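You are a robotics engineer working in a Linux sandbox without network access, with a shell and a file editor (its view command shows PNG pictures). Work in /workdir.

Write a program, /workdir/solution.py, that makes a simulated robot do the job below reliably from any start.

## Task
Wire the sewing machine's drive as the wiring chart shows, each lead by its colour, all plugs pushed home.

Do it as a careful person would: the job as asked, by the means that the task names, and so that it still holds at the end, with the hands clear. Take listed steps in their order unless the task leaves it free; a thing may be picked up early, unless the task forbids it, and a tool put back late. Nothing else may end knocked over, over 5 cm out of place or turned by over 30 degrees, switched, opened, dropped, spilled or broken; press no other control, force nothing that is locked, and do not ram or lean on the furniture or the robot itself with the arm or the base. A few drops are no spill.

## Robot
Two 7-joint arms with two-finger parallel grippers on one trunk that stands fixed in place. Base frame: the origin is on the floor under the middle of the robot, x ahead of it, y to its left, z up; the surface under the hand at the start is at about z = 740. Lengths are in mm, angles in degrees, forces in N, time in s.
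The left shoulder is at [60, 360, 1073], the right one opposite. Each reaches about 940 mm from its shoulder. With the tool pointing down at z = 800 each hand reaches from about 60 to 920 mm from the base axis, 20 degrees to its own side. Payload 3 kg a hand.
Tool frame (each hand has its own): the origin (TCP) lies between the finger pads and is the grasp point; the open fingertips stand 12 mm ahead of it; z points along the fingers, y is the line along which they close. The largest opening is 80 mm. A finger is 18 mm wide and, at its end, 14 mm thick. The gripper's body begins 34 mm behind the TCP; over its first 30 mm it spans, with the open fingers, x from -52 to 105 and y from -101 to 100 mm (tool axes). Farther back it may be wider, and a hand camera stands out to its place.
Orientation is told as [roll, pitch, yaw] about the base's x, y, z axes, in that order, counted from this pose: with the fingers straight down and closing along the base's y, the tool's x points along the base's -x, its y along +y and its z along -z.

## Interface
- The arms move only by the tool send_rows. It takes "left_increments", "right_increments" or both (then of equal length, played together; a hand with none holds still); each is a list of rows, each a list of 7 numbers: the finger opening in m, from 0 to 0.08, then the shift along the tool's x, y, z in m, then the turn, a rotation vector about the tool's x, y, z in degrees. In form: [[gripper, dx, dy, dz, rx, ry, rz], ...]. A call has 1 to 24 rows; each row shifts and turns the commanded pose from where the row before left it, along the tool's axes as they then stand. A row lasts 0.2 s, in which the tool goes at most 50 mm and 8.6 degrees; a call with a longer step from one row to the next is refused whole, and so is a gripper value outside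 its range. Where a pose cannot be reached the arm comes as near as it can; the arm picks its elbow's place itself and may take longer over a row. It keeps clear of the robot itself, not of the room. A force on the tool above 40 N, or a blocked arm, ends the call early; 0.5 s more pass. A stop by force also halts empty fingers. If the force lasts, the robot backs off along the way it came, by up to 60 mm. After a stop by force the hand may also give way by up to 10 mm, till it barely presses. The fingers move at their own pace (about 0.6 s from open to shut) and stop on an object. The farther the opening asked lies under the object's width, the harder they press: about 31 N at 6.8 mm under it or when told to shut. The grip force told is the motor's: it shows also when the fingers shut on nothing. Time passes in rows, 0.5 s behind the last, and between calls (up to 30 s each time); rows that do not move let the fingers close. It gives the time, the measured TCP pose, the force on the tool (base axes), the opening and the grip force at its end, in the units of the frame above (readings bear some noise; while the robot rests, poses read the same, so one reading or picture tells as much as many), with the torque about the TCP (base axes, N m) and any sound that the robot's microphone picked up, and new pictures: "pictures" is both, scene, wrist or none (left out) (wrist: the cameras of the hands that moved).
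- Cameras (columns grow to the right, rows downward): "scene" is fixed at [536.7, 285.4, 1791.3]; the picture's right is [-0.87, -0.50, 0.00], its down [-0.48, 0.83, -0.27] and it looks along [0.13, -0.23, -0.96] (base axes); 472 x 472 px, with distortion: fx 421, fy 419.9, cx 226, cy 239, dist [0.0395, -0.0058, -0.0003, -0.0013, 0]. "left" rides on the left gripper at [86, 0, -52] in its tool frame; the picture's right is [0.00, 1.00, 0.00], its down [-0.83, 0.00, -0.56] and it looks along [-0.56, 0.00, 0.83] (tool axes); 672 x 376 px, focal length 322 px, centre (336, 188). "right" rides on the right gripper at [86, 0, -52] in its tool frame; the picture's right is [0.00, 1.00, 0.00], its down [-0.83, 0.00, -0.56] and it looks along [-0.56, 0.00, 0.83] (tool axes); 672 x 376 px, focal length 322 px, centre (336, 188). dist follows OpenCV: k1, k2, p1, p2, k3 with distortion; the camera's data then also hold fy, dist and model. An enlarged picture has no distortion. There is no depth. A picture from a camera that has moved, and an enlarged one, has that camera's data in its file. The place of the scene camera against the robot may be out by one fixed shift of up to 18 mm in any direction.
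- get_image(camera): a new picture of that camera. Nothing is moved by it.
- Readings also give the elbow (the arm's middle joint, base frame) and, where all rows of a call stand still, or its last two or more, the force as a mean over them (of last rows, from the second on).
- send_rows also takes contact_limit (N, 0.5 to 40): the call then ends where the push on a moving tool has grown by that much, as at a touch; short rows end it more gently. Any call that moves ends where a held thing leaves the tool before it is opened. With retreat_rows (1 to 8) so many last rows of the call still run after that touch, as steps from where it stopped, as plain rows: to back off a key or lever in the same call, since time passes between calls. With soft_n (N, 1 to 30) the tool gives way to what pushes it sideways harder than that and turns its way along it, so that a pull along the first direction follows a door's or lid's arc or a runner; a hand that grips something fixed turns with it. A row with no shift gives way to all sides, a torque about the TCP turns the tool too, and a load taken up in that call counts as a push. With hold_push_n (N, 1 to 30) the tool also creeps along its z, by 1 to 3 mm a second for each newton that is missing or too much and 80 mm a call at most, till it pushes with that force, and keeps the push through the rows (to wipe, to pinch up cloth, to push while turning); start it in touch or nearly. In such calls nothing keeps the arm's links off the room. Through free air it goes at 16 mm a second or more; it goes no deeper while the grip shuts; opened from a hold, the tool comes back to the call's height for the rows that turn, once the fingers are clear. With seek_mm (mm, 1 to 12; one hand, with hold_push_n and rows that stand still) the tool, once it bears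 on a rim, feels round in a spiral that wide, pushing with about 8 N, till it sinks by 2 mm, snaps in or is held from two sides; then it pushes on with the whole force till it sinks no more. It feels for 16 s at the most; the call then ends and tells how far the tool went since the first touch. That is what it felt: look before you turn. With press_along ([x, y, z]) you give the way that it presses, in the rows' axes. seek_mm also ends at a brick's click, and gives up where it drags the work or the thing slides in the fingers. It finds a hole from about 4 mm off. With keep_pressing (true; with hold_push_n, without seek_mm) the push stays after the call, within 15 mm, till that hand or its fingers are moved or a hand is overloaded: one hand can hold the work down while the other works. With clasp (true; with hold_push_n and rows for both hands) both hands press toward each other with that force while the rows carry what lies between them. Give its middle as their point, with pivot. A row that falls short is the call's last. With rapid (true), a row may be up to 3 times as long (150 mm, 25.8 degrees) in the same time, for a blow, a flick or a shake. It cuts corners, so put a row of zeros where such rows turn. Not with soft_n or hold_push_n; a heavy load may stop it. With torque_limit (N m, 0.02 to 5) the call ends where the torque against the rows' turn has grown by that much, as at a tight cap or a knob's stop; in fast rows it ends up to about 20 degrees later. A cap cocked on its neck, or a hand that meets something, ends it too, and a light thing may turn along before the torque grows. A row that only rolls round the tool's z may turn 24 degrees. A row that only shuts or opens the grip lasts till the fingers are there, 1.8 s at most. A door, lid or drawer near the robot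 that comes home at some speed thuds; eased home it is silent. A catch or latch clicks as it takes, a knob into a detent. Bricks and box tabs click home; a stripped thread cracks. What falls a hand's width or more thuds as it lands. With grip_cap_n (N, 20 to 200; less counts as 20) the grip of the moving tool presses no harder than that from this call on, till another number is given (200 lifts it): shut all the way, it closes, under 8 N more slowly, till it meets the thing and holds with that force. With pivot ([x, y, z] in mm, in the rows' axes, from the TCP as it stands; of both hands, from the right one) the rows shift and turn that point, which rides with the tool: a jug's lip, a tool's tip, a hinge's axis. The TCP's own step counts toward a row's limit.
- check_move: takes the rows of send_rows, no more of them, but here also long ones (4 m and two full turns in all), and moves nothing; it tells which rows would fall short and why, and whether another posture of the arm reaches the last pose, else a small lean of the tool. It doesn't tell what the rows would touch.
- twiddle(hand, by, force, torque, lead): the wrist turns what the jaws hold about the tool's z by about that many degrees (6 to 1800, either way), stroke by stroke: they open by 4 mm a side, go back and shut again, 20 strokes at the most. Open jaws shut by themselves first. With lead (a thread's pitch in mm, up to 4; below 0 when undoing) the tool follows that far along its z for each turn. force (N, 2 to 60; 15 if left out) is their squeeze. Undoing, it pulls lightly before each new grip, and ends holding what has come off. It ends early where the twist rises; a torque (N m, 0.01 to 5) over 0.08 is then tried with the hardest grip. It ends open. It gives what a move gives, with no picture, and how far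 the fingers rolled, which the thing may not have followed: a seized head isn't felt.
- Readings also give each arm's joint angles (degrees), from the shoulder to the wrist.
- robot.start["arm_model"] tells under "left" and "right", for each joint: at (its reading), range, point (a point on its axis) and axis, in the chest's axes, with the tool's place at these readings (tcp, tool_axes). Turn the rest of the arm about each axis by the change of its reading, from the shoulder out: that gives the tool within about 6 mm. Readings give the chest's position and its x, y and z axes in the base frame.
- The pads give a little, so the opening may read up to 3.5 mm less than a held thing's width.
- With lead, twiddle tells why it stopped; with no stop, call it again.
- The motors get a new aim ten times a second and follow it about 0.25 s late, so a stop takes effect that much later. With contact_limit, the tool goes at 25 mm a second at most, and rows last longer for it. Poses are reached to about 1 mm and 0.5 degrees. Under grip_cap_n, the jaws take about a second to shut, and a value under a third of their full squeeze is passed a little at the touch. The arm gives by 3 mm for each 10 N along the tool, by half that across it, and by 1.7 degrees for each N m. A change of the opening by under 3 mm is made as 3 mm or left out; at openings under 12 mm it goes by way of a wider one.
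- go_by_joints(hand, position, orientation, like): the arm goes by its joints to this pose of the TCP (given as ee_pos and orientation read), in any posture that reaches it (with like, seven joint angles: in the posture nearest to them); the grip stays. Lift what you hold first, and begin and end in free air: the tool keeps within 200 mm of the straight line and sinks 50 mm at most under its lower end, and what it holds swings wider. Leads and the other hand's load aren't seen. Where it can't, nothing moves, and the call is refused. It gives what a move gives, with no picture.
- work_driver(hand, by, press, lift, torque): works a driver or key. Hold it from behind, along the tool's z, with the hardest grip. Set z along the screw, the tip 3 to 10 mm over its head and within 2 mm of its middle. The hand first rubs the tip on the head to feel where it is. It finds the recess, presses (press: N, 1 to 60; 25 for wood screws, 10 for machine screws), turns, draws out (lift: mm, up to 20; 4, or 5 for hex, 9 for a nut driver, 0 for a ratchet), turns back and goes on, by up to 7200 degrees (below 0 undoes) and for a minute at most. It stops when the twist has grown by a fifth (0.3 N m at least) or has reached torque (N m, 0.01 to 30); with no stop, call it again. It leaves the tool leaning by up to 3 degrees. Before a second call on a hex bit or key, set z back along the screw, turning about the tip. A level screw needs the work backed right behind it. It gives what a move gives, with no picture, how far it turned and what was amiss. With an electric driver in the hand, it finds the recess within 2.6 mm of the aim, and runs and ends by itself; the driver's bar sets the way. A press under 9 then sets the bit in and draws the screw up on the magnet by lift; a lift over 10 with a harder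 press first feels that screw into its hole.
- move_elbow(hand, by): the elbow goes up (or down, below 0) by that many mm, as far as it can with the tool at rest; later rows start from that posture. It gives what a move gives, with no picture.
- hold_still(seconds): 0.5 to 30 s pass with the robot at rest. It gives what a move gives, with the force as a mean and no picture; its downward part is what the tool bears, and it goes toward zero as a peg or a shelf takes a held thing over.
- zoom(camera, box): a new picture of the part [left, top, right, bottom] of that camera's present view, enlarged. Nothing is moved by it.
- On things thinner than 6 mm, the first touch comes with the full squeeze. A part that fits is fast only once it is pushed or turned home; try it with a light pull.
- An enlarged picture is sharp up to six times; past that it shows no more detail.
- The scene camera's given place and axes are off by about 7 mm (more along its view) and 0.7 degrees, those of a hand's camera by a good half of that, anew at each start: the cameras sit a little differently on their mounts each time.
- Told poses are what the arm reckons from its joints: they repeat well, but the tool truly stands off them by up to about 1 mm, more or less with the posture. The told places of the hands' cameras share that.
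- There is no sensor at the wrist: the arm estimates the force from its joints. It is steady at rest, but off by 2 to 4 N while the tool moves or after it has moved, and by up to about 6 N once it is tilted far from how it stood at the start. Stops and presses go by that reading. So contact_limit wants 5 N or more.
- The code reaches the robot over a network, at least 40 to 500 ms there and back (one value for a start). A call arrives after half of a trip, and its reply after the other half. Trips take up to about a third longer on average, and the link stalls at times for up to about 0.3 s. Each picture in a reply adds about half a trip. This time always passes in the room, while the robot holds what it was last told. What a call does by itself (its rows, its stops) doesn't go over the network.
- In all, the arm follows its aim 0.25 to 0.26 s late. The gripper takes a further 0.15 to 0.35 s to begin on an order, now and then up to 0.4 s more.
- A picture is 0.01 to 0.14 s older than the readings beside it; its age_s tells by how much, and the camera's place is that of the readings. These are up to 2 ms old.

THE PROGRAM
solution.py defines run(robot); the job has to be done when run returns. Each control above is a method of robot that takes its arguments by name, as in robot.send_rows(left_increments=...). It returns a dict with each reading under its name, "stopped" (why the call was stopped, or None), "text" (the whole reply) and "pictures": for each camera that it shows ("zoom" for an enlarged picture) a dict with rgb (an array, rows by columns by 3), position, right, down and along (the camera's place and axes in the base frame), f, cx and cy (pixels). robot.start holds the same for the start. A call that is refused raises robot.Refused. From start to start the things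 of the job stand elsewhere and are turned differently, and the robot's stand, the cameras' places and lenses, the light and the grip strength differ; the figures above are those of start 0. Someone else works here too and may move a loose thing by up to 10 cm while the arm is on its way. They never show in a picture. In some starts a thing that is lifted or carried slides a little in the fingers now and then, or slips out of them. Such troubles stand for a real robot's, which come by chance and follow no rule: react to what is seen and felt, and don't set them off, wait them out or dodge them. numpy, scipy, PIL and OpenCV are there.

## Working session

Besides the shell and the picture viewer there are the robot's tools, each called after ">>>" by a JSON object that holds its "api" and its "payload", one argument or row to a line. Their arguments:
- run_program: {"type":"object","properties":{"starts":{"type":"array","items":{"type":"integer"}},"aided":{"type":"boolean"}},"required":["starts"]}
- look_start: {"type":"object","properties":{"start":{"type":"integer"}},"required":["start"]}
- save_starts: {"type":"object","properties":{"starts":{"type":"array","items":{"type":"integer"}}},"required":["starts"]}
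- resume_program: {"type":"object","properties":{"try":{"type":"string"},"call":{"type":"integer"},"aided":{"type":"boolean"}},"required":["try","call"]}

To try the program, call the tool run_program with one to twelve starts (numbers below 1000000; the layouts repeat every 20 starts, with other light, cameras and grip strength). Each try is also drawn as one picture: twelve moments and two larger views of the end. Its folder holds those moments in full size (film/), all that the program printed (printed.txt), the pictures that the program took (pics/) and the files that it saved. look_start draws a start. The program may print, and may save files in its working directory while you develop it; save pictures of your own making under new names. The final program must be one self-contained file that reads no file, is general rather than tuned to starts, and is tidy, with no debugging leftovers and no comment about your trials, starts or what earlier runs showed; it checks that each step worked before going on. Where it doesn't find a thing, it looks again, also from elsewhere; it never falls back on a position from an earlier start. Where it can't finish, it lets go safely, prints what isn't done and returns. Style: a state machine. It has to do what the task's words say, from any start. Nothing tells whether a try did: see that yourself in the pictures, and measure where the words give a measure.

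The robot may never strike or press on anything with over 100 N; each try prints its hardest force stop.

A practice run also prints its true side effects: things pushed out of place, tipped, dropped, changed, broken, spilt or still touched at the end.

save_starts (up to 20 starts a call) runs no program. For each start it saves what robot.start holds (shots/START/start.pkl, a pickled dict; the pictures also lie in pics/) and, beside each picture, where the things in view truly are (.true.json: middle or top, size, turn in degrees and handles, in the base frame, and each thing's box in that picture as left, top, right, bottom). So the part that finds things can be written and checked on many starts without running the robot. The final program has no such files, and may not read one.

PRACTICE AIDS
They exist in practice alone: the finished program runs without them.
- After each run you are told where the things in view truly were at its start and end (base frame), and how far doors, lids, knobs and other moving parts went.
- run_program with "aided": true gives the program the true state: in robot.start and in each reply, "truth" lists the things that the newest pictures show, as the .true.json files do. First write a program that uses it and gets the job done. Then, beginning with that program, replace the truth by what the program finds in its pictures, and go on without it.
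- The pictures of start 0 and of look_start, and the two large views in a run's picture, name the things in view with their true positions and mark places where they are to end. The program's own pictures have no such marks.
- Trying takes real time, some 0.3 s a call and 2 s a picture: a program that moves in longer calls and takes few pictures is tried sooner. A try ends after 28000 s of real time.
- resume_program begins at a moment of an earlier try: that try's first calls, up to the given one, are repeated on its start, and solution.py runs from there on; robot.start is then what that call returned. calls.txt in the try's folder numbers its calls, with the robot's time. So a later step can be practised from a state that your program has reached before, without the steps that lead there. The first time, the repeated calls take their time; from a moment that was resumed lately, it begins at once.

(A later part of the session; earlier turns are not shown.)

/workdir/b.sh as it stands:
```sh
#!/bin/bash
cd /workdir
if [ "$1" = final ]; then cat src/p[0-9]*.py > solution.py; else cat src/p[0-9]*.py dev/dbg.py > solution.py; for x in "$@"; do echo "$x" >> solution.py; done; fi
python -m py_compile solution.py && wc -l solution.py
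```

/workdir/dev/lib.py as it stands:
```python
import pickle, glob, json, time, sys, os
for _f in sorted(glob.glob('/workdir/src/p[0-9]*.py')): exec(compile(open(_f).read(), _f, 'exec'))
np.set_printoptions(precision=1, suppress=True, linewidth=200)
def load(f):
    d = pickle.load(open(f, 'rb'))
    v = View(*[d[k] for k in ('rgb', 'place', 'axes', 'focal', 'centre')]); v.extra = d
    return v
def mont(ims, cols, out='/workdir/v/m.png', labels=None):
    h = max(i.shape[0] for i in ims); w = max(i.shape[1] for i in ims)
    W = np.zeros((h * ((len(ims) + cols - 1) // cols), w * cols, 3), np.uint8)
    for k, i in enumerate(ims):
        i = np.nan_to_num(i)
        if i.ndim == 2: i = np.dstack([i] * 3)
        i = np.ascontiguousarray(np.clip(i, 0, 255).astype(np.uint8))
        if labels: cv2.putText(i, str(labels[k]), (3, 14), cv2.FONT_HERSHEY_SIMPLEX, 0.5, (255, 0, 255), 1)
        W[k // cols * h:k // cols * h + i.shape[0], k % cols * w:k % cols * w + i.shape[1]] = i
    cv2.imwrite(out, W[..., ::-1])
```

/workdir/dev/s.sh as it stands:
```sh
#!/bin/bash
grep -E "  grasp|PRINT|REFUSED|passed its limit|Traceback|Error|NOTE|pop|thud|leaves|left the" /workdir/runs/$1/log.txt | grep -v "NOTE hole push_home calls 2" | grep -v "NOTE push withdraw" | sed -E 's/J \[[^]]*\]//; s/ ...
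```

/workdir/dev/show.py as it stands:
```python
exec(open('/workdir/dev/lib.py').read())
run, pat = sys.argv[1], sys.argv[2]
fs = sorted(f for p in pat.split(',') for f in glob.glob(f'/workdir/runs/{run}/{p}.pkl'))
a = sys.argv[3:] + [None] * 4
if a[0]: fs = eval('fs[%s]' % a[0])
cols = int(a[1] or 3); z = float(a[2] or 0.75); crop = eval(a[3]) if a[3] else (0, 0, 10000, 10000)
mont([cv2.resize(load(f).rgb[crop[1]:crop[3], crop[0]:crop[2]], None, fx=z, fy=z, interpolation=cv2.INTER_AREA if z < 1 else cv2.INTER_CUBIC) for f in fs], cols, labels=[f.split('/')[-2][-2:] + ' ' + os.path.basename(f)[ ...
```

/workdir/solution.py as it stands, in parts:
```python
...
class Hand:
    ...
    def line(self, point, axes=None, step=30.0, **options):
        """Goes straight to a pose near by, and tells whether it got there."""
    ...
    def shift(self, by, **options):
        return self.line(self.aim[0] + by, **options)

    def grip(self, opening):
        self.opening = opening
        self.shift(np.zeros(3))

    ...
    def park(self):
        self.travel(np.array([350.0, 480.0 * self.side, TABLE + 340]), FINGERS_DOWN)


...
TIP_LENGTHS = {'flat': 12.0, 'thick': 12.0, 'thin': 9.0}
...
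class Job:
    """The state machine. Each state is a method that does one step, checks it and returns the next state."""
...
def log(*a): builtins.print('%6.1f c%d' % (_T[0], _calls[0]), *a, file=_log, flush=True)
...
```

View /workdir/start0/pics/000_scene.png

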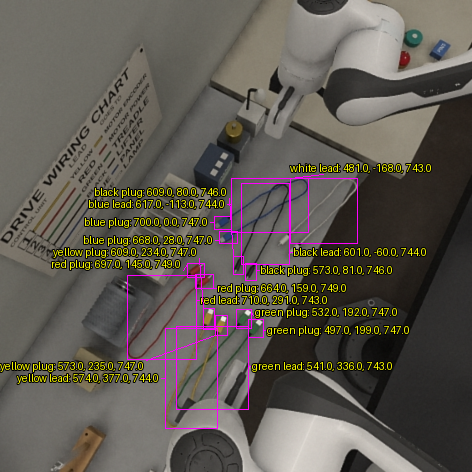

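```bash
cd /workdir; ls runs/013_start3 | head -60 | tr '\n' ' '; dev/s.sh 013_start3 150 | head -60; python dev/show.py '013_start*' '009_look' '0:8' 2 1.0
```

```text
001_survey.pkl 002_survey.pkl 003_survey.pkl 004_survey.pkl 005_survey.pkl 006_survey.pkl 007_survey.pkl 008_survey.pkl 009_look.pkl 010_approach.pkl 011_look.pkl 012_approach.pkl 013_look.pkl 014_approach.pkl 015_look.pkl 016_approach.pkl 017_look.pkl 018_approach.pkl 019_look.pkl 020_look.pkl 021_approach.pkl 022_look.pkl 023_approach.pkl 024_look.pkl 025_approach.pkl 026_look.pkl 027_approach.pkl 028_look.pkl 029_approach.pkl 030_look.pkl 031_approach.pkl 032_look.pkl 033_approach.pkl 034_look.pkl 035_approach.pkl 036_look.pkl 037_approach.pkl 038_look.pkl 039_approach.pkl 040_look.pkl 041_approach.pkl 042_look.pkl 043_approach.pkl 044_look.pkl 045_look.pkl 046_look.pkl 047_look.pkl 048_look.pkl 049_look.pkl 050_approach.pkl 051_look.pkl 052_look.pkl 053_look.pkl 054_look.pkl 055_look.pkl 056_look.pkl 057_look.pkl 058_look.pkl 059_approach.pkl 060_look.pkl  42.1 c27 blue(578.4 -62.8 106 m0.92) BODY (578 -63 -14) sk-120 ln10 op60 c10.5 panel
 58.9 c35 NOTE spot BODY (499 -108 -90) sk-180 ln10 op60 c3.5 w 16.2
 72.0 c43 white(417.2 105.2 85 m0.88) TRUE (416 96 85) sk0 ln30 op19 c0.3 lamp
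 104.5 c64 NOTE hole push_home calls 8 [-6.5 -0.6 -0.1] 
 116.5 c71 white(464.0 82.9 89 m0.94) TRUE (464 74 89) sk0 ln26 op19 c2.3 6
 157.5 c93 red(603.7 268.4 -84 m0.85) BODY (604 268 -16) sk68 ln30 op60 c10.3 power
 175.7 c102 NOTE spot BODY (514 358 -8) sk68 ln30 op60 c4.2 w 47.8
 188.5 c111 red(564.0 346.5 -78 m0.87) BODY (561 349 -48) sk30 ln30 op42 c5.1 power
 206.4 c120 NOTE spot BODY (469 391 -90) sk0 ln30 op42 c3.3 w 16.6
 219.4 c128 yellow(563.4 104.2 -79 m0.91) CORD (553 138 -49) sk15 ln30 op26 c6.8 encoder
 237.8 c136 NOTE spot CORD (474 124 -75) sk0 ln30 op26 c1.3 w 2.5
 250.3 c144 green(399.0 280.9 -90 m0.74) TRUE (398 290 -90) sk0 ln30 op23 c2.1 treadle
 291.1 c165 green(435.5 284.9 -85 m0.77) TRUE (433 294 -85) sk0 ln30 op29 c1.4 3
 380.8 c232 NOTE hole put_down calls 53 [-28.8 -1.7 43.2] 
 401.0 c243 green(442.5 274.2 -53 m0.96) TRUE (437 281 -53) sk0 ln30 op23 c2.5 3
 432.9 c261 NOTE hole push_home calls 5 [-8.3 0.6 -0.3] 
 437.1 c263 NOTE push push_from_behind [-6.3 0.1 0.7]
 457.5 c275 black(496.3 -10.5 67 m0.85) BODY (496 -11 22) sk-45 ln30 op48 c6.6 lifter
 474.1 c284 NOTE spot BODY (409 19 60) sk0 ln30 op48 c1.6 w 11.8
 487.9 c293 black(411.0 22.7 70 m0.76) TRUE (408 14 70) sk0 ln30 op19 c0.3 lifter
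 552.7 c338 black(458.4 4.1 65 m0.83) TRUE (455 -4 65) sk0 ln30 op19 c0.3 4
 637.9 c403 NOTE hole put_down calls 53 [-28.4 -3.4 43.8] 
 641.5 c405 go_b r [483.1, 12.3, 811.7] [2.0, -25.3, 50.6] F [2.3, -0.9, 0.3] w 0.0 32.0 heard: thud|stopped (right): the held thing left the tool
 654.4 c413 black(499.9 40.0 64 m0.88) TRUE (496 32 64) sk0 ln26 op19 c2.3 4
 739.2 c477 NOTE hole put_down calls 53 [-28. -3.4 44.1] 
 754.3 c485 black(500.5 39.1 64 m0.88) BODY (501 39 -108) sk-172 ln30 op24 c4.7 4
 773.6 c494 NOTE spot BODY (424 69 -120) sk-180 ln30 op24 c1.4 w 11.5
 789.2 c502 black(423.5 68.4 82 m0.84) TRUE (422 59 82) sk0 ln30 op19 c0.3 4
 874.0 c567 NOTE hole put_down calls 53 [-29.2 -2.6 44.1] 
 890.3 c576 black(423.8 71.7 87 m0.84) TRUE (423 63 87) sk0 ln30 op19 c5.3 4
 976.0 c641 NOTE hole put_down calls 53 [-27. -3.7 43.5] 
 992.6 c650 black(423.4 71.1 87 m0.85) BODY (425 67 109) sk22 ln10 op30 c4.4 4
1008.1 c658 NOTE spot BODY (424 116 90) sk0 ln10 op30 c1.6 w 11.5
1020.2 c666 black(423.2 120.4 92 m0.88) TRUE (423 111 92) sk0 ln30 op19 c0.3 4
1085.6 c709 yellow(513.0 95.4 -74 m0.79) CORD (472 203 -64) sk0 ln30 op18 c8.5 encoder
1102.3 c716 NOTE spot CORD (409 177 -75) sk0 ln30 op18 c1.3 w 2.9
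1115.0 c724 red(479.0 383.9 -83 m0.69) CORD (472 443 -83) sk0 ln10 op18 c7.3 power
1131.7 c731 NOTE spot CORD (409 429 -90) sk0 ln10 op18 c1.3 w 3.1
1145.1 c739 red(392.8 374.5 -102 m0.77) CORD (405 425 -107) sk0 ln10 op18 c6.9 power
1160.8 c746 NOTE spot CORD (469 411 -90) sk0 ln10 op18 c1.4 w 3.0
1174.1 c754 yellow(460.4 75.5 -50 m0.61) CORD (410 170 -70) sk0 ln30 op18 c8.5 encoder
1189.0 c761 NOTE spot CORD (438 196 -45) sk0 ln30 op18 c1.1 w 2.9
1200.5 c769 yellow(473.4 100.7 -65 m0.64) CORD (453 165 -70) sk0 ln10 op18 c7.3 encoder
1216.3 c776 NOTE spot CORD (390 144 -60) sk0 ln10 op18 c1.0 w 3.2
1228.4 c784 red(488.5 360.4 -56 m0.77) BODY (496 357 -206) sk-150 ln10 op42 c6.7 power
1248.0 c793 NOTE spot BODY (409 315 -240) sk-180 ln10 op42 c1.5 w 16.8
1257.6 c799 send l [408.1, 314.8, 814.2] [-0.1, -10.1, 120.3] F [1.5, 1.4, 1.9] w 25.7 0.1 heard: thud, thud
1263.7 c802 yellow(410.5 81.6 -65 m0.62) CORD (379 151 -65) sk0 ln30 op18 c7.5 encoder
1278.9 c810 NOTE spot CORD (446 177 -60) sk0 ln30 op18 c1.3 w 3.0
1293.6 c819 yellow(497.9 115.9 -48 m0.69) CORD (452 166 -48) sk0 ln30 op18 c7.4 encoder
1303.2 c823 PRINT take: the fingers met something at the yellow plug
1309.7 c826 yellow(497.9 115.9 -48 m0.67) CORD (451 168 -228) sk-180 ln10 op18 c7.6 encoder
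1325.6 c833 NOTE spot CORD (494 195 -225) sk-180 ln10 op18 c1.0 w 3.1
1340.8 c842 yellow(551.3 154.7 -38 m0.65) CORD (500 185 -18) sk15 ln30 op26 c7.8 encoder
1351.8 c847 PRINT take: the fingers met something at the yellow plug
1358.3 c850 yellow(550.9 154.9 -35 m0.66) CORD (499 188 -215) sk-180 ln10 op18 c7.7 encoder
1376.0 c858 NOTE spot CORD (470 139 -225) sk-180 ln10 op18 c1.3 w 3.1
1391.0 c866 yellow(521.5 104.1 -33 m0.68) CORD (475 130 -213) sk-180 ln10 op18 c7.2 encoder
1407.2 c873 NOTE spot CORD (497 176 -210) sk-180 ln10 op18 c1.3 w 3.0
1422.3 c881 yellow(548.2 164.7 -12 m0.70) CORD (497 170 -12) sk0 ln10 op18 c7.6 encoder
```

View /workdir/v/m.png

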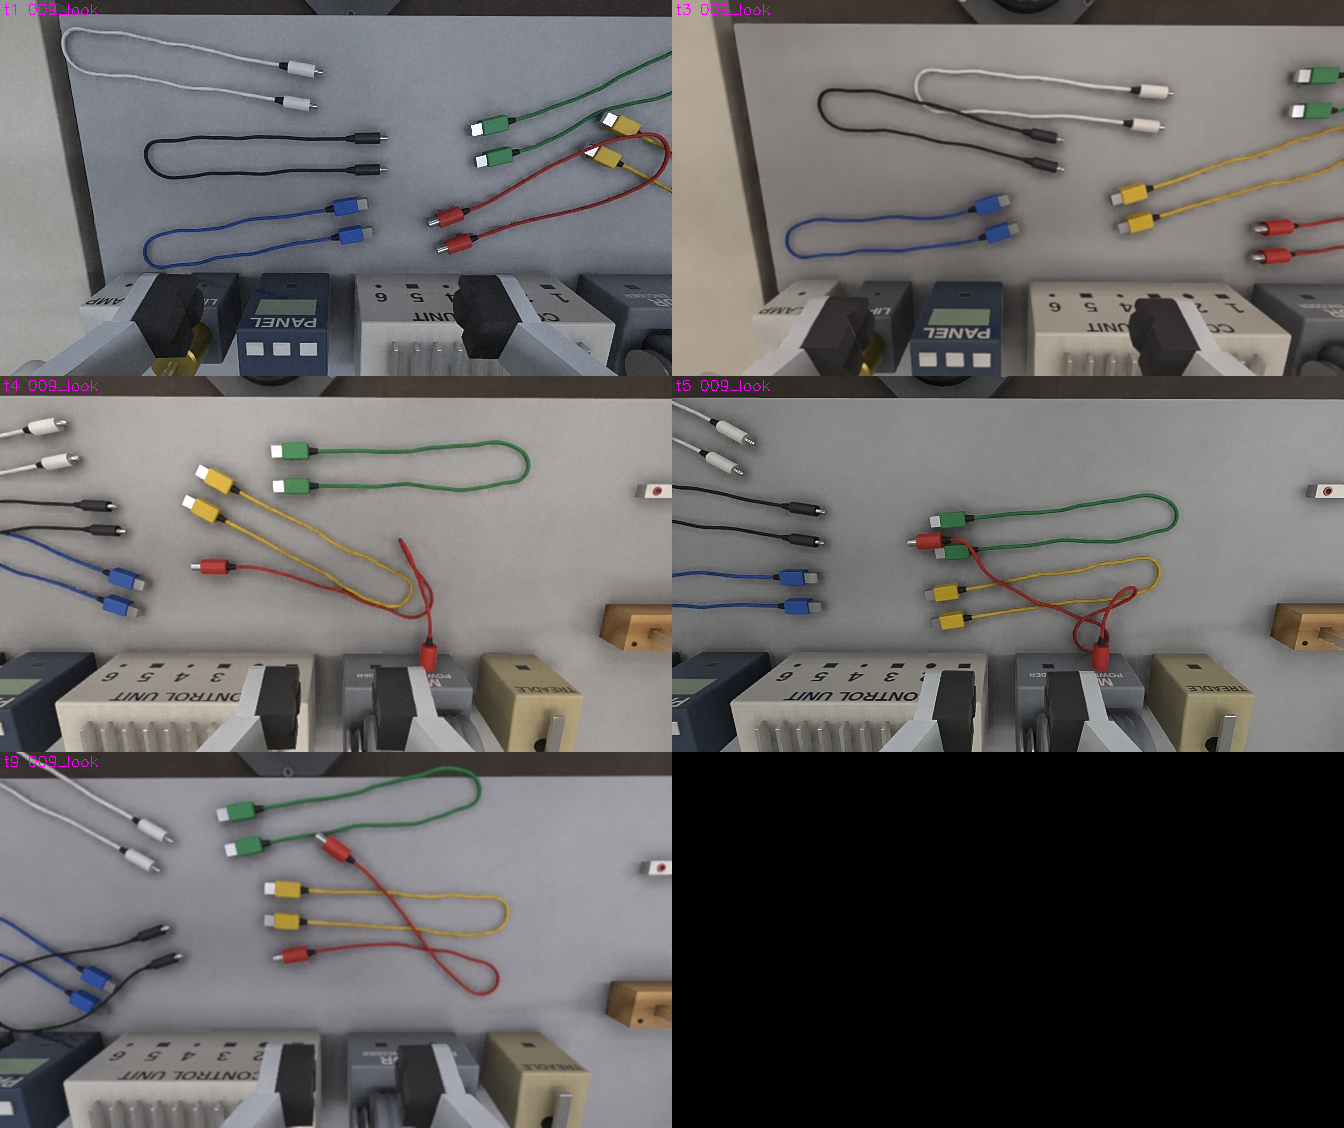

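```bash
cd /workdir; grep -h -E "hold_push" runs/012_start*/log.txt | sed -E 's/J \[[^]]*\]//; s/ +/ /g; s/\{.hold_push_n.: //; s/send //' | cut -c1-330 | head -60; grep -n -A8 "def press" runs/012_start0/solution.py
```

```text
 112.2 c63 l 22, 'seek_mm': 5} [722.9, 465.3, 783.4] [0.3, -28.5, 0.0] F [-2.1, -1.0, 1.3] w 16.2 31.1 left joints allow a turn about the tool's z of: [260.0, -190.0]|the left tool went since the first touch: [6.4, -0.4, 0.6]|heard: snap|stopped in row 6 (left hand): it sank and bears again, or is held from two sides; the comman
 155.8 c86 l 22, 'seek_mm': 5} [723.6, 120.0, 785.8] [0.0, -28.5, 0.0] F [-4.0, 0.8, 4.2] w 16.2 30.9 left joints allow a turn about the tool's z of: [290.0, -140.0]|the left tool went since the first touch: [13.2, 1.3, 0.0]|heard: snap|stopped in row 6 (left hand): it sank and bears again, or is held from two sides; the command
 255.8 c136 l 22, 'seek_mm': 5} [722.3, 295.3, 783.9] [0.0, -28.3, -0.1] F [-3.1, -0.5, 1.0] w 16.2 31.1 left joints allow a turn about the tool's z of: [280.0, -170.0]|the left tool went since the first touch: [7.5, 0.0, 0.0]|stopped in row 6 (left hand): it sank and bears again, or is held from two sides; the commanded pose is
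 257.7 c137 l 30} [724.1, 295.1, 783.2] [-0.1, -27.6, 0.0] F [-29.8, 1.7, 5.5] w 16.2 31.1 left joints allow a turn about the tool's z of: [270.0, -170.0]|heard: snap
 296.4 c159 l 22, 'seek_mm': 5} [722.6, 197.6, 785.5] [0.0, -28.5, 0.3] F [-0.7, -0.7, 0.5] w 16.2 27.8 left joints allow a turn about the tool's z of: [280.0, -150.0]|the left tool went since the first touch: [8.3, -0.3, 0.5]|heard: snap|stopped in row 6 (left hand): it sank and bears again, or is held from two sides; the comma
 329.1 c181 l 22, 'seek_mm': 5} [718.9, 355.4, 782.4] [0.0, -29.5, 0.1] F [-1.0, 0.0, -0.1] w 17.0 30.8 left joints allow a turn about the tool's z of: [280.0, -190.0]|the left tool went since the first touch: [7.9, 0.0, 1.1]|stopped in row 6 (left hand): it sank and bears again, or is held from two sides; the commanded pose is 
 330.9 c182 l 30} [723.5, 355.1, 781.5] [0.0, -28.8, 0.2] F [-27.6, 1.4, 5.3] w 17.0 31.2 left joints allow a turn about the tool's z of: [270.0, -180.0]|heard: snap
 365.4 c204 l 22, 'seek_mm': 5} [723.3, 159.0, 781.6] [0.4, -28.7, 0.1] F [-1.3, -0.3, 0.9] w 16.5 31.4 left joints allow a turn about the tool's z of: [290.0, -150.0]|the left tool went since the first touch: [9.1, -0.2, 0.6]|heard: snap|stopped in row 6 (left hand): it sank and bears again, or is held from two sides; the comma
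 425.0 c241 r 22, 'seek_mm': 5} [724.2, -96.8, 783.1] [-0.3, -31.3, 0.2] F [-0.3, 2.6, -0.5] w 16.2 31.4 right joints allow a turn about the tool's z of: [140.0, -290.0]|the right tool went since the first touch: [8.3, -0.3, 0.5]|heard: snap|stopped in row 6 (right hand): it sank and bears again, or is held from two sides; the c
 485.4 c280 r 22, 'seek_mm': 5} [723.2, 42.0, 780.8] [1.0, -29.3, -0.9] F [2.7, 3.4, -3.0] w 16.5 30.4 right joints allow a turn about the tool's z of: [110.0, -290.0]|the right tool went since the first touch: [9.0, -0.4, -1.2]|stopped in row 6 (right hand): it sank and bears again, or is held from two sides; the commanded pose
 487.3 c281 r 30} [725.6, 42.1, 780.7] [0.7, -29.0, -0.8] F [-29.2, -5.4, 3.1] w 16.5 30.6 right joints allow a turn about the tool's z of: [100.0, -280.0]|heard: snap
 522.5 c304 r 22, 'seek_mm': 5} [723.0, -198.0, 783.8] [-0.6, -27.7, 0.2] F [-0.4, 3.2, -3.6] w 11.9 31.0 right joints allow a turn about the tool's z of: [150.0, -280.0]|the right tool went since the first touch: [7.1, 0.0, 0.5]|heard: snap|stopped in row 6 (right hand): it sank and bears again, or is held from two sides; the c
 569.8 c326 r 22, 'seek_mm': 5} [717.0, 79.2, 788.5] [2.1, -30.1, -0.3] F [-4.8, 14.0, -2.2] w 11.6 30.7 right joints allow a turn about the tool's z of: [100.0, -290.0]|the right tool went since the first touch: [4.7, -1.7, 3.7]
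 571.7 c327 r 30} [726.2, 79.5, 786.0] [1.8, -29.3, -0.2] F [-22.6, 9.4, -2.1] w 11.6 30.7 right joints allow a turn about the tool's z of: [100.0, -280.0]|heard: snap
 604.5 c349 r 22, 'seek_mm': 5} [725.5, -285.2, 786.2] [-0.4, -27.0, 0.0] F [-1.6, 3.2, -1.6] w 11.3 31.0 right joints allow a turn about the tool's z of: [170.0, -270.0]|the right tool went since the first touch: [7.0, 0.0, -0.5]|heard: snap|stopped in row 6 (right hand): it sank and bears again, or is held from two sides; the 
 638.3 c371 r 22, 'seek_mm': 5} [730.8, 2.8, 783.8] [-1.1, -28.5, 0.4] F [-2.0, 2.1, -2.5] w 11.9 31.2 right joints allow a turn about the tool's z of: [110.0, -280.0]|the right tool went since the first touch: [6.6, 0.3, 0.1]|heard: snap|stopped in row 6 (right hand): it sank and bears again, or is held from two sides; the comm
 89.2 c45 l 22, 'seek_mm': 5} [669.0, 355.2, 781.7] [0.0, -24.3, -0.3] F [-1.5, 1.4, -1.0] w 16.8 32.5 left joints allow a turn about the tool's z of: [270.0, -180.0]|the left tool went since the first touch: [5.7, 0.1, 0.8]|stopped in row 6 (left hand): it sank and bears again, or is held from two sides; the commanded pose is n
 91.3 c46 l 30} [673.0, 355.0, 780.7] [0.0, -23.5, -0.3] F [-30.9, 0.4, 5.6] w 16.8 32.5 left joints allow a turn about the tool's z of: [270.0, -180.0]|heard: snap
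 135.0 c69 l 22, 'seek_mm': 5} [672.5, 158.4, 781.3] [0.5, -25.0, -0.4] F [-3.0, -0.2, 1.5] w 16.8 32.9 left joints allow a turn about the tool's z of: [290.0, -150.0]|the left tool went since the first touch: [8.6, -0.1, 0.2]|heard: snap|stopped in row 6 (left hand): it sank and bears again, or is held from two sides; the comma
 176.5 c91 l 22, 'seek_mm': 5} [672.7, 464.7, 783.1] [0.0, -28.9, 0.1] F [-3.9, 0.1, 0.5] w 16.2 33.3 left joints allow a turn about the tool's z of: [280.0, -70.0]|the left tool went since the first touch: [8.1, -0.8, 0.5]|heard: snap|stopped in row 6 (left hand): it sank and bears again, or is held from two sides; the commande
 222.7 c115 l 22, 'seek_mm': 5} [673.5, 119.4, 783.7] [0.2, -25.2, 0.0] F [-3.2, 0.6, 2.5] w 16.2 33.0 left joints allow a turn about the tool's z of: [290.0, -140.0]|the left tool went since the first touch: [8.6, -0.4, 0.2]|heard: snap|stopped in row 6 (left hand): it sank and bears again, or is held from two sides; the comman
 299.1 c154 l 22, 'seek_mm': 5} [673.6, 295.4, 783.8] [-0.2, -28.5, -0.1] F [-3.1, -1.9, 0.7] w 16.2 33.1 left joints allow a turn about the tool's z of: [360.0, -270.0]|the left tool went since the first touch: [9.0, -0.3, 0.6]|heard: snap|stopped in row 6 (left hand): it sank and bears again, or is held from two sides; the com
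 341.1 c177 l 22, 'seek_mm': 5} [672.0, 197.8, 786.2] [0.2, -28.3, -0.5] F [-2.4, -0.7, -0.8] w 16.2 32.7 left joints allow a turn about the tool's z of: [300.0, -160.0]|the left tool went since the first touch: [8.7, -0.2, 0.4]|heard: snap|stopped in row 6 (left hand): it sank and bears again, or is held from two sides; the com
 455.6 c230 r 22, 'seek_mm': 5} [678.5, -284.9, 782.0] [0.7, -29.6, -0.1] F [-14.5, 5.3, 3.0] w 11.9 32.5 right joints allow a turn about the tool's z of: [200.0, -310.0]|the right tool went since the first touch: [5.3, -0.1, -1.0]
 457.8 c231 r 30} [680.5, -284.8, 782.3] [0.6, -29.0, -0.1] F [-29.1, 3.3, 6.2] w 11.9 33.1 right joints allow a turn about the tool's z of: [200.0, -310.0]|heard: snap
 515.9 c254 r 22, 'seek_mm': 5} [675.9, 2.5, 787.4] [0.4, -29.6, -0.1] F [-7.5, 6.1, 0.7] w 11.9 33.1 right joints allow a turn about the tool's z of: [120.0, -300.0]|the right tool went since the first touch: [3.6, -0.5, 4.8]
 518.0 c255 r 30} [681.1, 3.0, 785.5] [0.1, -29.0, 0.1] F [-24.4, 4.1, 1.7] w 11.9 32.7 right joints allow a turn about the tool's z of: [120.0, -290.0]
 560.4 c278 r 22, 'seek_mm': 5} [674.0, -197.6, 786.5] [-0.6, -25.0, 0.1] F [-2.5, 2.7, 0.0] w 11.3 33.0 right joints allow a turn about the tool's z of: [150.0, -290.0]|the right tool went since the first touch: [8.3, 0.2, 0.9]|heard: snap|stopped in row 6 (right hand): it sank and bears again, or is held from two sides; the co
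 603.2 c301 r 22, 'seek_mm': 5} [678.3, 80.9, 784.0] [-1.4, -27.5, 0.8] F [-3.1, 2.1, -1.1] w 11.6 33.4 right joints allow a turn about the tool's z of: [100.0, -290.0]|the right tool went since the first touch: [7.9, 0.0, 0.6]|heard: snap|stopped in row 6 (right hand): it sank and bears again, or is held from two sides; the com
 645.9 c323 r 22, 'seek_mm': 5} [675.3, -96.8, 782.6] [0.0, -32.5, 0.0] F [-3.8, 1.7, 3.6] w 16.2 33.1 right joints allow a turn about the tool's z of: [140.0, -310.0]|the right tool went since the first touch: [9.8, -0.1, 0.3]|heard: snap|stopped in row 6 (right hand): it sank and bears again, or is held from two sides; the com
 137.5 c71 l 22, 'seek_mm': 5} [724.0, 345.5, 783.7] [-0.2, -28.8, 0.0] F [-1.4, -0.1, -1.4] w 16.3 28.7 left joints allow a turn about the tool's z of: [270.0, -180.0]|the left tool went since the first touch: [8.1, -0.3, 0.3]|heard: snap|stopped in row 6 (left hand): it sank and bears again, or is held from two sides; the comm
 178.4 c93 l 22, 'seek_mm': 5} [723.1, 247.8, 783.2] [0.3, -25.0, -0.2] F [-1.7, -1.6, -1.0] w 16.3 28.6 left joints allow a turn about the tool's z of: [270.0, -160.0]|the left tool went since the first touch: [8.9, -0.2, 0.4]|heard: snap|stopped in row 6 (left hand): it sank and bears again, or is held from two sides; the comm
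 265.5 c139 l 22, 'seek_mm': 5} [723.5, 405.6, 784.1] [-0.6, -28.1, -0.4] F [-2.6, 0.1, -1.3] w 16.8 29.2 left joints allow a turn about the tool's z of: [260.0, -190.0]|the left tool went since the first touch: [9.0, 0.3, 0.9]|heard: snap|stopped in row 6 (left hand): it sank and bears again, or is held from two sides; the comm
 306.0 c161 l 22, 'seek_mm': 5} [723.8, 209.0, 783.3] [0.3, -28.3, -0.3] F [0.6, -0.1, -1.9] w 16.9 29.6 left joints allow a turn about the tool's z of: [280.0, -160.0]|the left tool went since the first touch: [9.2, -0.5, 0.3]|heard: snap|stopped in row 6 (left hand): it sank and bears again, or is held from two sides; the comm
 345.5 c184 l 22, 'seek_mm': 5} [723.3, 515.6, 783.8] [-0.5, -29.1, 0.1] F [-1.0, -0.7, 0.0] w 16.3 28.5 left joints allow a turn about the tool's z of: [250.0, -190.0]|the left tool went since the first touch: [6.5, -0.1, 0.1]|heard: snap|stopped in row 6 (left hand): it sank and bears again, or is held from two sides; the comm
 386.4 c206 l 22, 'seek_mm': 5} [724.4, 170.1, 783.0] [0.1, -29.2, -0.4] F [-1.4, -0.6, -0.6] w 16.3 29.0 left joints allow a turn about the tool's z of: [290.0, -150.0]|the left tool went since the first touch: [8.9, 0.0, 0.2]|heard: snap|stopped in row 6 (left hand): it sank and bears again, or is held from two sides; the comm
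 451.4 c244 r 22, 'seek_mm': 5} [720.8, -148.5, 784.0] [-0.1, -27.5, -0.2] F [-2.5, 0.5, 1.3] w 11.4 29.1 right joints allow a turn about the tool's z of: [140.0, -280.0]|the right tool went since the first touch: [7.5, 0.2, 0.4]|heard: snap|stopped in row 6 (right hand): it sank and bears again, or is held from two sides; the c
 502.5 c265 r 22, 'seek_mm': 5} [717.8, 128.4, 784.7] [4.2, -29.6, -0.9] F [-6.9, 7.6, 1.4] w 11.8 28.8 right joints allow a turn about the tool's z of: [50.0, -280.0]|the right tool went since the first touch: [4.7, -2.0, 1.2]
 504.6 c266 r 30} [728.7, 129.3, 783.9] [4.1, -29.2, -0.9] F [-20.6, 4.2, 2.4] w 11.8 29.3 right joints allow a turn about the tool's z of: [90.0, -280.0]
 546.8 c289 r 22, 'seek_mm': 5} [722.6, -47.3, 781.9] [0.0, -30.2, 0.0] F [-2.3, 0.0, 1.8] w 16.3 29.2 right joints allow a turn about the tool's z of: [120.0, -290.0]|the right tool went since the first touch: [8.8, 0.3, 0.4]|heard: snap|stopped in row 6 (right hand): it sank and bears again, or is held from two sides; the comm
 612.8 c327 r 22, 'seek_mm': 5} [722.4, 91.9, 783.0] [-0.1, -28.0, -0.5] F [-1.8, -0.8, -0.5] w 16.3 28.9 right joints allow a turn about the tool's z of: [90.0, -280.0]|the right tool went since the first touch: [9.1, 0.5, 0.9]|heard: snap|stopped in row 6 (right hand): it sank and bears again, or is held from two sides; the co
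 664.2 c349 r 22, 'seek_mm': 5} [723.8, -235.8, 786.5] [0.1, -29.5, 0.2] F [-13.2, 3.0, -1.1] w 11.9 28.7 right joints allow a turn about the tool's z of: [160.0, -280.0]|the right tool went since the first touch: [3.7, -0.1, 3.0]
 666.3 c350 r 30} [729.9, -235.8, 784.7] [0.1, -28.9, 0.2] F [-25.1, 1.7, 0.8] w 12.0 29.3 right joints allow a turn about the tool's z of: [160.0, -280.0]|heard: snap
 706.6 c372 r 22, 'seek_mm': 5} [731.0, 52.7, 785.1] [-1.2, -26.0, 0.4] F [-1.6, 0.7, 0.1] w 11.8 29.0 right joints allow a turn about the tool's z of: [100.0, -280.0]|the right tool went since the first touch: [8.6, 0.6, 0.8]|heard: snap|stopped in row 6 (right hand): it sank and bears again, or is held from two sides; the comm
 48.7 c30 l 22, 'seek_mm': 5} [624.7, 295.3, 783.0] [0.2, -28.9, -0.1] F [-0.7, 2.4, -1.3] w 16.2 41.7 left joints allow a turn about the tool's z of: [290.0, -180.0]|the left tool went since the first touch: [8.7, -0.2, 0.5]|heard: snap|stopped in row 6 (left hand): it sank and bears again, or is held from two sides; the comman
 87.3 c54 l 22, 'seek_mm': 5} [624.4, 197.9, 782.6] [-0.1, -28.7, 0.1] F [-1.2, 2.9, -0.7] w 16.2 40.6 left joints allow a turn about the tool's z of: [320.0, -180.0]|the left tool went since the first touch: [6.4, -0.2, 0.4]|heard: snap|stopped in row 6 (left hand): it sank and bears again, or is held from two sides; the comman
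 147.7 c93 l 22, 'seek_mm': 5} [623.9, 355.4, 781.6] [-0.2, -28.4, -0.1] F [-1.0, 1.0, -0.2] w 16.6 40.3 left joints allow a turn about the tool's z of: [280.0, -190.0]|the left tool went since the first touch: [9.2, 0.0, 0.7]|heard: snap|stopped in row 6 (left hand): it sank and bears again, or is held from two sides; the comma
 200.9 c128 l 22, 'seek_mm': 5} [623.9, 465.5, 783.4] [-0.5, -27.9, 0.1] F [-0.4, 1.9, 0.3] w 16.2 40.6 left joints allow a turn about the tool's z of: [280.0, -220.0]|the left tool went since the first touch: [9.5, 0.2, 1.1]|heard: snap|stops so far: 1, the hardest at 43 N|stopped in row 6 (left hand): it sank and bears again, 
 237.3 c152 l 22, 'seek_mm': 5} [624.0, 119.8, 783.7] [0.2, -27.4, -0.2] F [0.9, 2.3, 0.9] w 16.2 41.2 left joints allow a turn about the tool's z of: [300.0, -150.0]|the left tool went since the first touch: [9.7, -0.2, 1.3]|heard: snap|stops so far: 1, the hardest at 43 N|stopped in row 6 (left hand): it sank and bears again, 
215:    def press(self, force, **options):
216-        """Pushes toward the units with a steady force."""
217-        rows = [[self.opening / 1000, 0, 0, 0, 0, 0, 0]] * 6
218-        self.read(self.send(rows, hold_push_n=force, press_along=(X @ self.aim[1]).tolist(), **options))
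219-
220-    def look(self, box=None):
221-        """A picture of the hand's camera, or the enlarged part of it."""
222-        if box is None:
223-            shot = self.robot.get_image(camera=self.name)['pictures'][self.name]
```

```bash
cd /workdir; cat > dev/x1.py <<'EOF'

def _plans(self, plug, _old=Job.plans):
    if plug.colour in ('white', 'green'):
        for p in _old(self, plug):
            if p[2].hold == 'true': yield p
Job.plans = _plans
def find_hole(self):
    hand, tip = self.hand, TIP_LENGTHS[self.grasp.plug.kind]
    face = self.home[0] - tip
    def trial(off, forces):
        front = np.r_[face - 4, self.home[1] + off[0], self.home[2] + off[1]]
        hand.line(front, step=4)
        out = []
        for f in forces:
            hand.line(np.r_[self.home[0] + 12, front[1:]], step=1.2, contact_limit=f)
            out.append('%d:%.1f(%.1f,%.1f)%s' % (f, hand.tcp[0] - face, *(hand.tcp - front)[1:], 'SNAP' * hand.snapped))
            if hand.snapped: break
        log('NOTE', self.grasp.plug.colour, self.socket, off, *out)
        if hand.snapped: return True
        hand.shift((face - 4 - hand.aim[0][0]) * X, step=2)
    n = len(self.bench.seated)
    for off, forces in (((0, 8), (6, 14, 22, 30, 6)), ((2.5, 0), (6, 14)), ((0, -2.5), (6, 14)), ((0, 2.5), (6, 14)), ((0, 0), (6, 10, 14, 18, 22, 26, 30, 35))):
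        if trial(off, forces): break
    hand.grip(self.grasp.plug.width + 5)
    self.bench.seated[self.socket] = self.sockets[hand][self.socket]
    self.bench.failed.clear()
    hand.shift([-6, 0, 30]); hand.shift([-25, 0, 30], step=15)
    return None if len(self.bench.seated) >= 3 else self.look if len(self.bench.seated) < 2 else self.change_hands
Job.find_hole = find_hole
def _ch(self):
    if self.hand in self.sockets:
        self.hand.park(); self.hand, self.other = self.other, self.hand
    return self.survey if self.hand not in self.sockets else self.look
Job.change_hands = _ch
def _sv(self, _old=Job.survey):
    _old(self); return self.look
Job.survey = _sv
EOF
./b.sh; cat dev/x1.py >> solution.py
```

```text
1118 solution.py
```

>>> {"api": "run_program", "payload": {
  "starts": [0,1,3]
}}

```text
start 0: the program ran to its end; ended at 294 s after 159 calls; force stops 1, the hardest at 46 N; side effects: none; picture: runs/014_start0/film.png
truly, at the start (base frame, mm): red lead middle [710.0, 291.0, 743.0]; red plug middle [697.0, 145.0, 749.0], turned -23.0 degrees; red plug middle [664.0, 159.0, 749.0], turned -23.0 degrees; yellow lead middle [574.0, 377.0, 744.0]; yellow plug middle [609.0, 234.0, 747.0], turned 8.0 degrees; yellow plug middle [573.0, 235.0, 747.0], turned 5.0 degrees; green lead middle [541.0, 336.0, 743.0]; green plug middle [532.0, 192.0, 747.0], turned -9.0 degrees; green plug middle [497.0, 199.0, 747.0], turned -9.0 degrees; blue lead middle [617.0, -113.0, 744.0]; blue plug middle [700.0, 0.0, 747.0], turned -24.0 degrees; blue plug middle [668.0, 28.0, 747.0], turned -28.0 degrees; black lead middle [601.0, -60.0, 744.0]; black plug middle [609.0, 80.0, 746.0], turned 6.0 degrees; black plug middle [573.0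, 81.0, 746.0], turned 1.0 degrees; white lead middle [481.0, -168.0, 743.0]
truly, at the end (base frame, mm): red lead middle [710.0, 291.0, 743.0]; red plug middle [697.0, 145.0, 749.0], turned -23.0 degrees; red plug middle [664.0, 159.0, 749.0], turned -23.0 degrees; yellow lead middle [572.0, 377.0, 744.0]; yellow plug middle [609.0, 234.0, 747.0], turned 8.0 degrees; yellow plug middle [572.0, 236.0, 747.0], turned 8.0 degrees; green lead middle [576.0, 381.0, 750.0]; green plug middle [533.0, 195.0, 747.0], turned -10.0 degrees; green plug middle [732.0, 465.0, 774.0], turned 90.0 degrees; blue lead middle [618.0, -113.0, 744.0]; blue plug middle [704.0, -1.0, 747.0], turned -24.0 degrees; blue plug middle [670.0, 27.0, 747.0], turned -30.0 degrees; black lead middle [602.0, -60.0, 744.0]; black plug middle [609.0, 80.0, 747.0], turned 6.0 degrees; black plug middle [573.0, 81.0, 746.0], turned 1.0 degrees; white lead middle [595.0, -138.0, 747.0]
END t=294 vacant ['encoder', '1', 'power', '2', '3', 'lifter', '4', 'panel', '5'] moves 0

start 1: the program ran to its end; ended at 337 s after 157 calls; force stops 0; side effects: none; picture: runs/014_start1/film.png
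truly, at the start (base frame, mm): red lead middle [582.0, 222.0, 748.0]; red plug middle [653.0, 98.0, 749.0], turned 21.0 degrees; red plug middle [619.0, 85.0, 749.0], turned 21.0 degrees; yellow lead middle [586.0, 392.0, 743.0]; yellow plug middle [546.0, 254.0, 747.0], turned -23.0 degrees; yellow plug middle [513.0, 268.0, 747.0], turned -23.0 degrees; green lead middle [480.0, 262.0, 743.0]; green plug middle [548.0, 134.0, 747.0], turned 14.0 degrees; green plug middle [513.0, 125.0, 747.0], turned 14.0 degrees; blue lead middle [651.0, -171.0, 743.0]; blue plug middle [642.0, -27.0, 747.0], turned 11.0 degrees; blue plug middle [607.0, -34.0, 747.0], turned 11.0 degrees; black lead middle [549.0, -153.0, 743.0]; black plug middle [564.0, -12.0, 746.0], turned 1.0 degrees; black plug middle [528.0, -12.0, 746.0], turned 1.0 degrees; white lead middle [450.0, -227.0, 743.0]
truly, at the end (base frame, mm): red lead middle [582.0, 222.0, 748.0]; red plug middle [653.0, 98.0, 749.0], turned 21.0 degrees; red plug middle [619.0, 85.0, 749.0], turned 21.0 degrees; yellow lead middle [586.0, 392.0, 743.0]; green lead middle [513.0, 349.0, 748.0]; green plug middle [682.0, 465.0, 774.0], turned 90.0 degrees; green plug middle [511.0, 135.0, 747.0], turned 7.0 degrees; blue lead middle [652.0, -172.0, 743.0]; blue plug middle [641.0, -28.0, 747.0], turned 13.0 degrees; blue plug middle [607.0, -35.0, 747.0], turned 12.0 degrees; black lead middle [556.0, -152.0, 743.0]; black plug middle [563.0, -10.0, 747.0], turned 2.0 degrees; black plug middle [528.0, -12.0, 747.0], turned 1.0 degrees; white lead middle [546.0, -161.0, 746.0]; white plug middle [673.0, -285.0, 765.0], turned -93.0 degrees; white plug middle [646.0, 19.0, 748.0], turned -56.0 degrees
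END t=336 vacant ['encoder', '1', 'power', '2', '3', 'lifter', '4', 'panel', '5'] moves 0

start 3: the program crashed; ended at 136 s after 78 calls; force stops 0; side effects: none; picture: runs/014_start3/film.png
truly, at the start (base frame, mm): red lead middle [573.0, 408.0, 743.0]; red plug middle [606.0, 267.0, 749.0], turned 6.0 degrees; red plug middle [570.0, 264.0, 749.0], turned 6.0 degrees; yellow lead middle [505.0, 235.0, 743.0]; yellow plug middle [565.0, 104.0, 747.0], turned 17.0 degrees; yellow plug middle [531.0, 93.0, 747.0], turned 17.0 degrees; green lead middle [415.0, 423.0, 743.0]; green plug middle [437.0, 280.0, 747.0], turned 1.0 degrees; green plug middle [401.0, 279.0, 747.0], turned 1.0 degrees; blue lead middle [585.0, -205.0, 743.0]; blue plug middle [578.0, -59.0, 747.0], turned 19.0 degrees; blue plug middle [544.0, -70.0, 747.0], turned 19.0 degrees; black lead middle [451.0, -147.0, 744.0]; black plug middle [498.0, -8.0, 746.0], turned -14.0 degrees; black plug middle [465.0, -10.0, 746.0], turned -12.0 degrees; white lead middle [423.0, -38.0, 743.0]
truly, at the end (base frame, mm): red lead middle [573.0, 408.0, 743.0]; red plug middle [606.0, 267.0, 749.0], turned 6.0 degrees; red plug middle [570.0, 264.0, 749.0], turned 6.0 degrees; yellow lead middle [505.0, 235.0, 743.0]; green lead middle [415.0, 423.0, 743.0]; blue lead middle [584.0, -205.0, 743.0]; blue plug middle [578.0, -59.0, 747.0], turned 19.0 degrees; blue plug middle [544.0, -70.0, 747.0], turned 19.0 degrees; black lead middle [456.0, -147.0, 743.0]; black plug middle [498.0, -8.0, 746.0], turned -14.0 degrees; white lead middle [452.0, -159.0, 751.0]; white plug middle [603.0, -261.0, 750.0], turned -120.0 degrees; square mast middle [600.0, 605.0, 856.0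], turned -90.0 degrees; spindle middle [600.0, 660.0, 793.0], turned -90.0 degrees; spindle middle [600.0, 705.0, 793.0], turned -90.0 degrees; spindle middle [600.0, 750.0, 793.0], turned -90.0 degrees
Traceback (most recent call last):
  File "solution.py", line 1116, in run
    try: j.run()
         ~~~~~^^
  File "solution.py", line 808, in run
    state = state()
  File "solution.py", line 1101, in g
    r = f(self)
  File "solution.py", line 858, in look
    before, out, height, lean = OUTLOOKS[self.misses]
                                ~~~~~~~~^^^^^^^^^^^^^
IndexError: list index out of range
```

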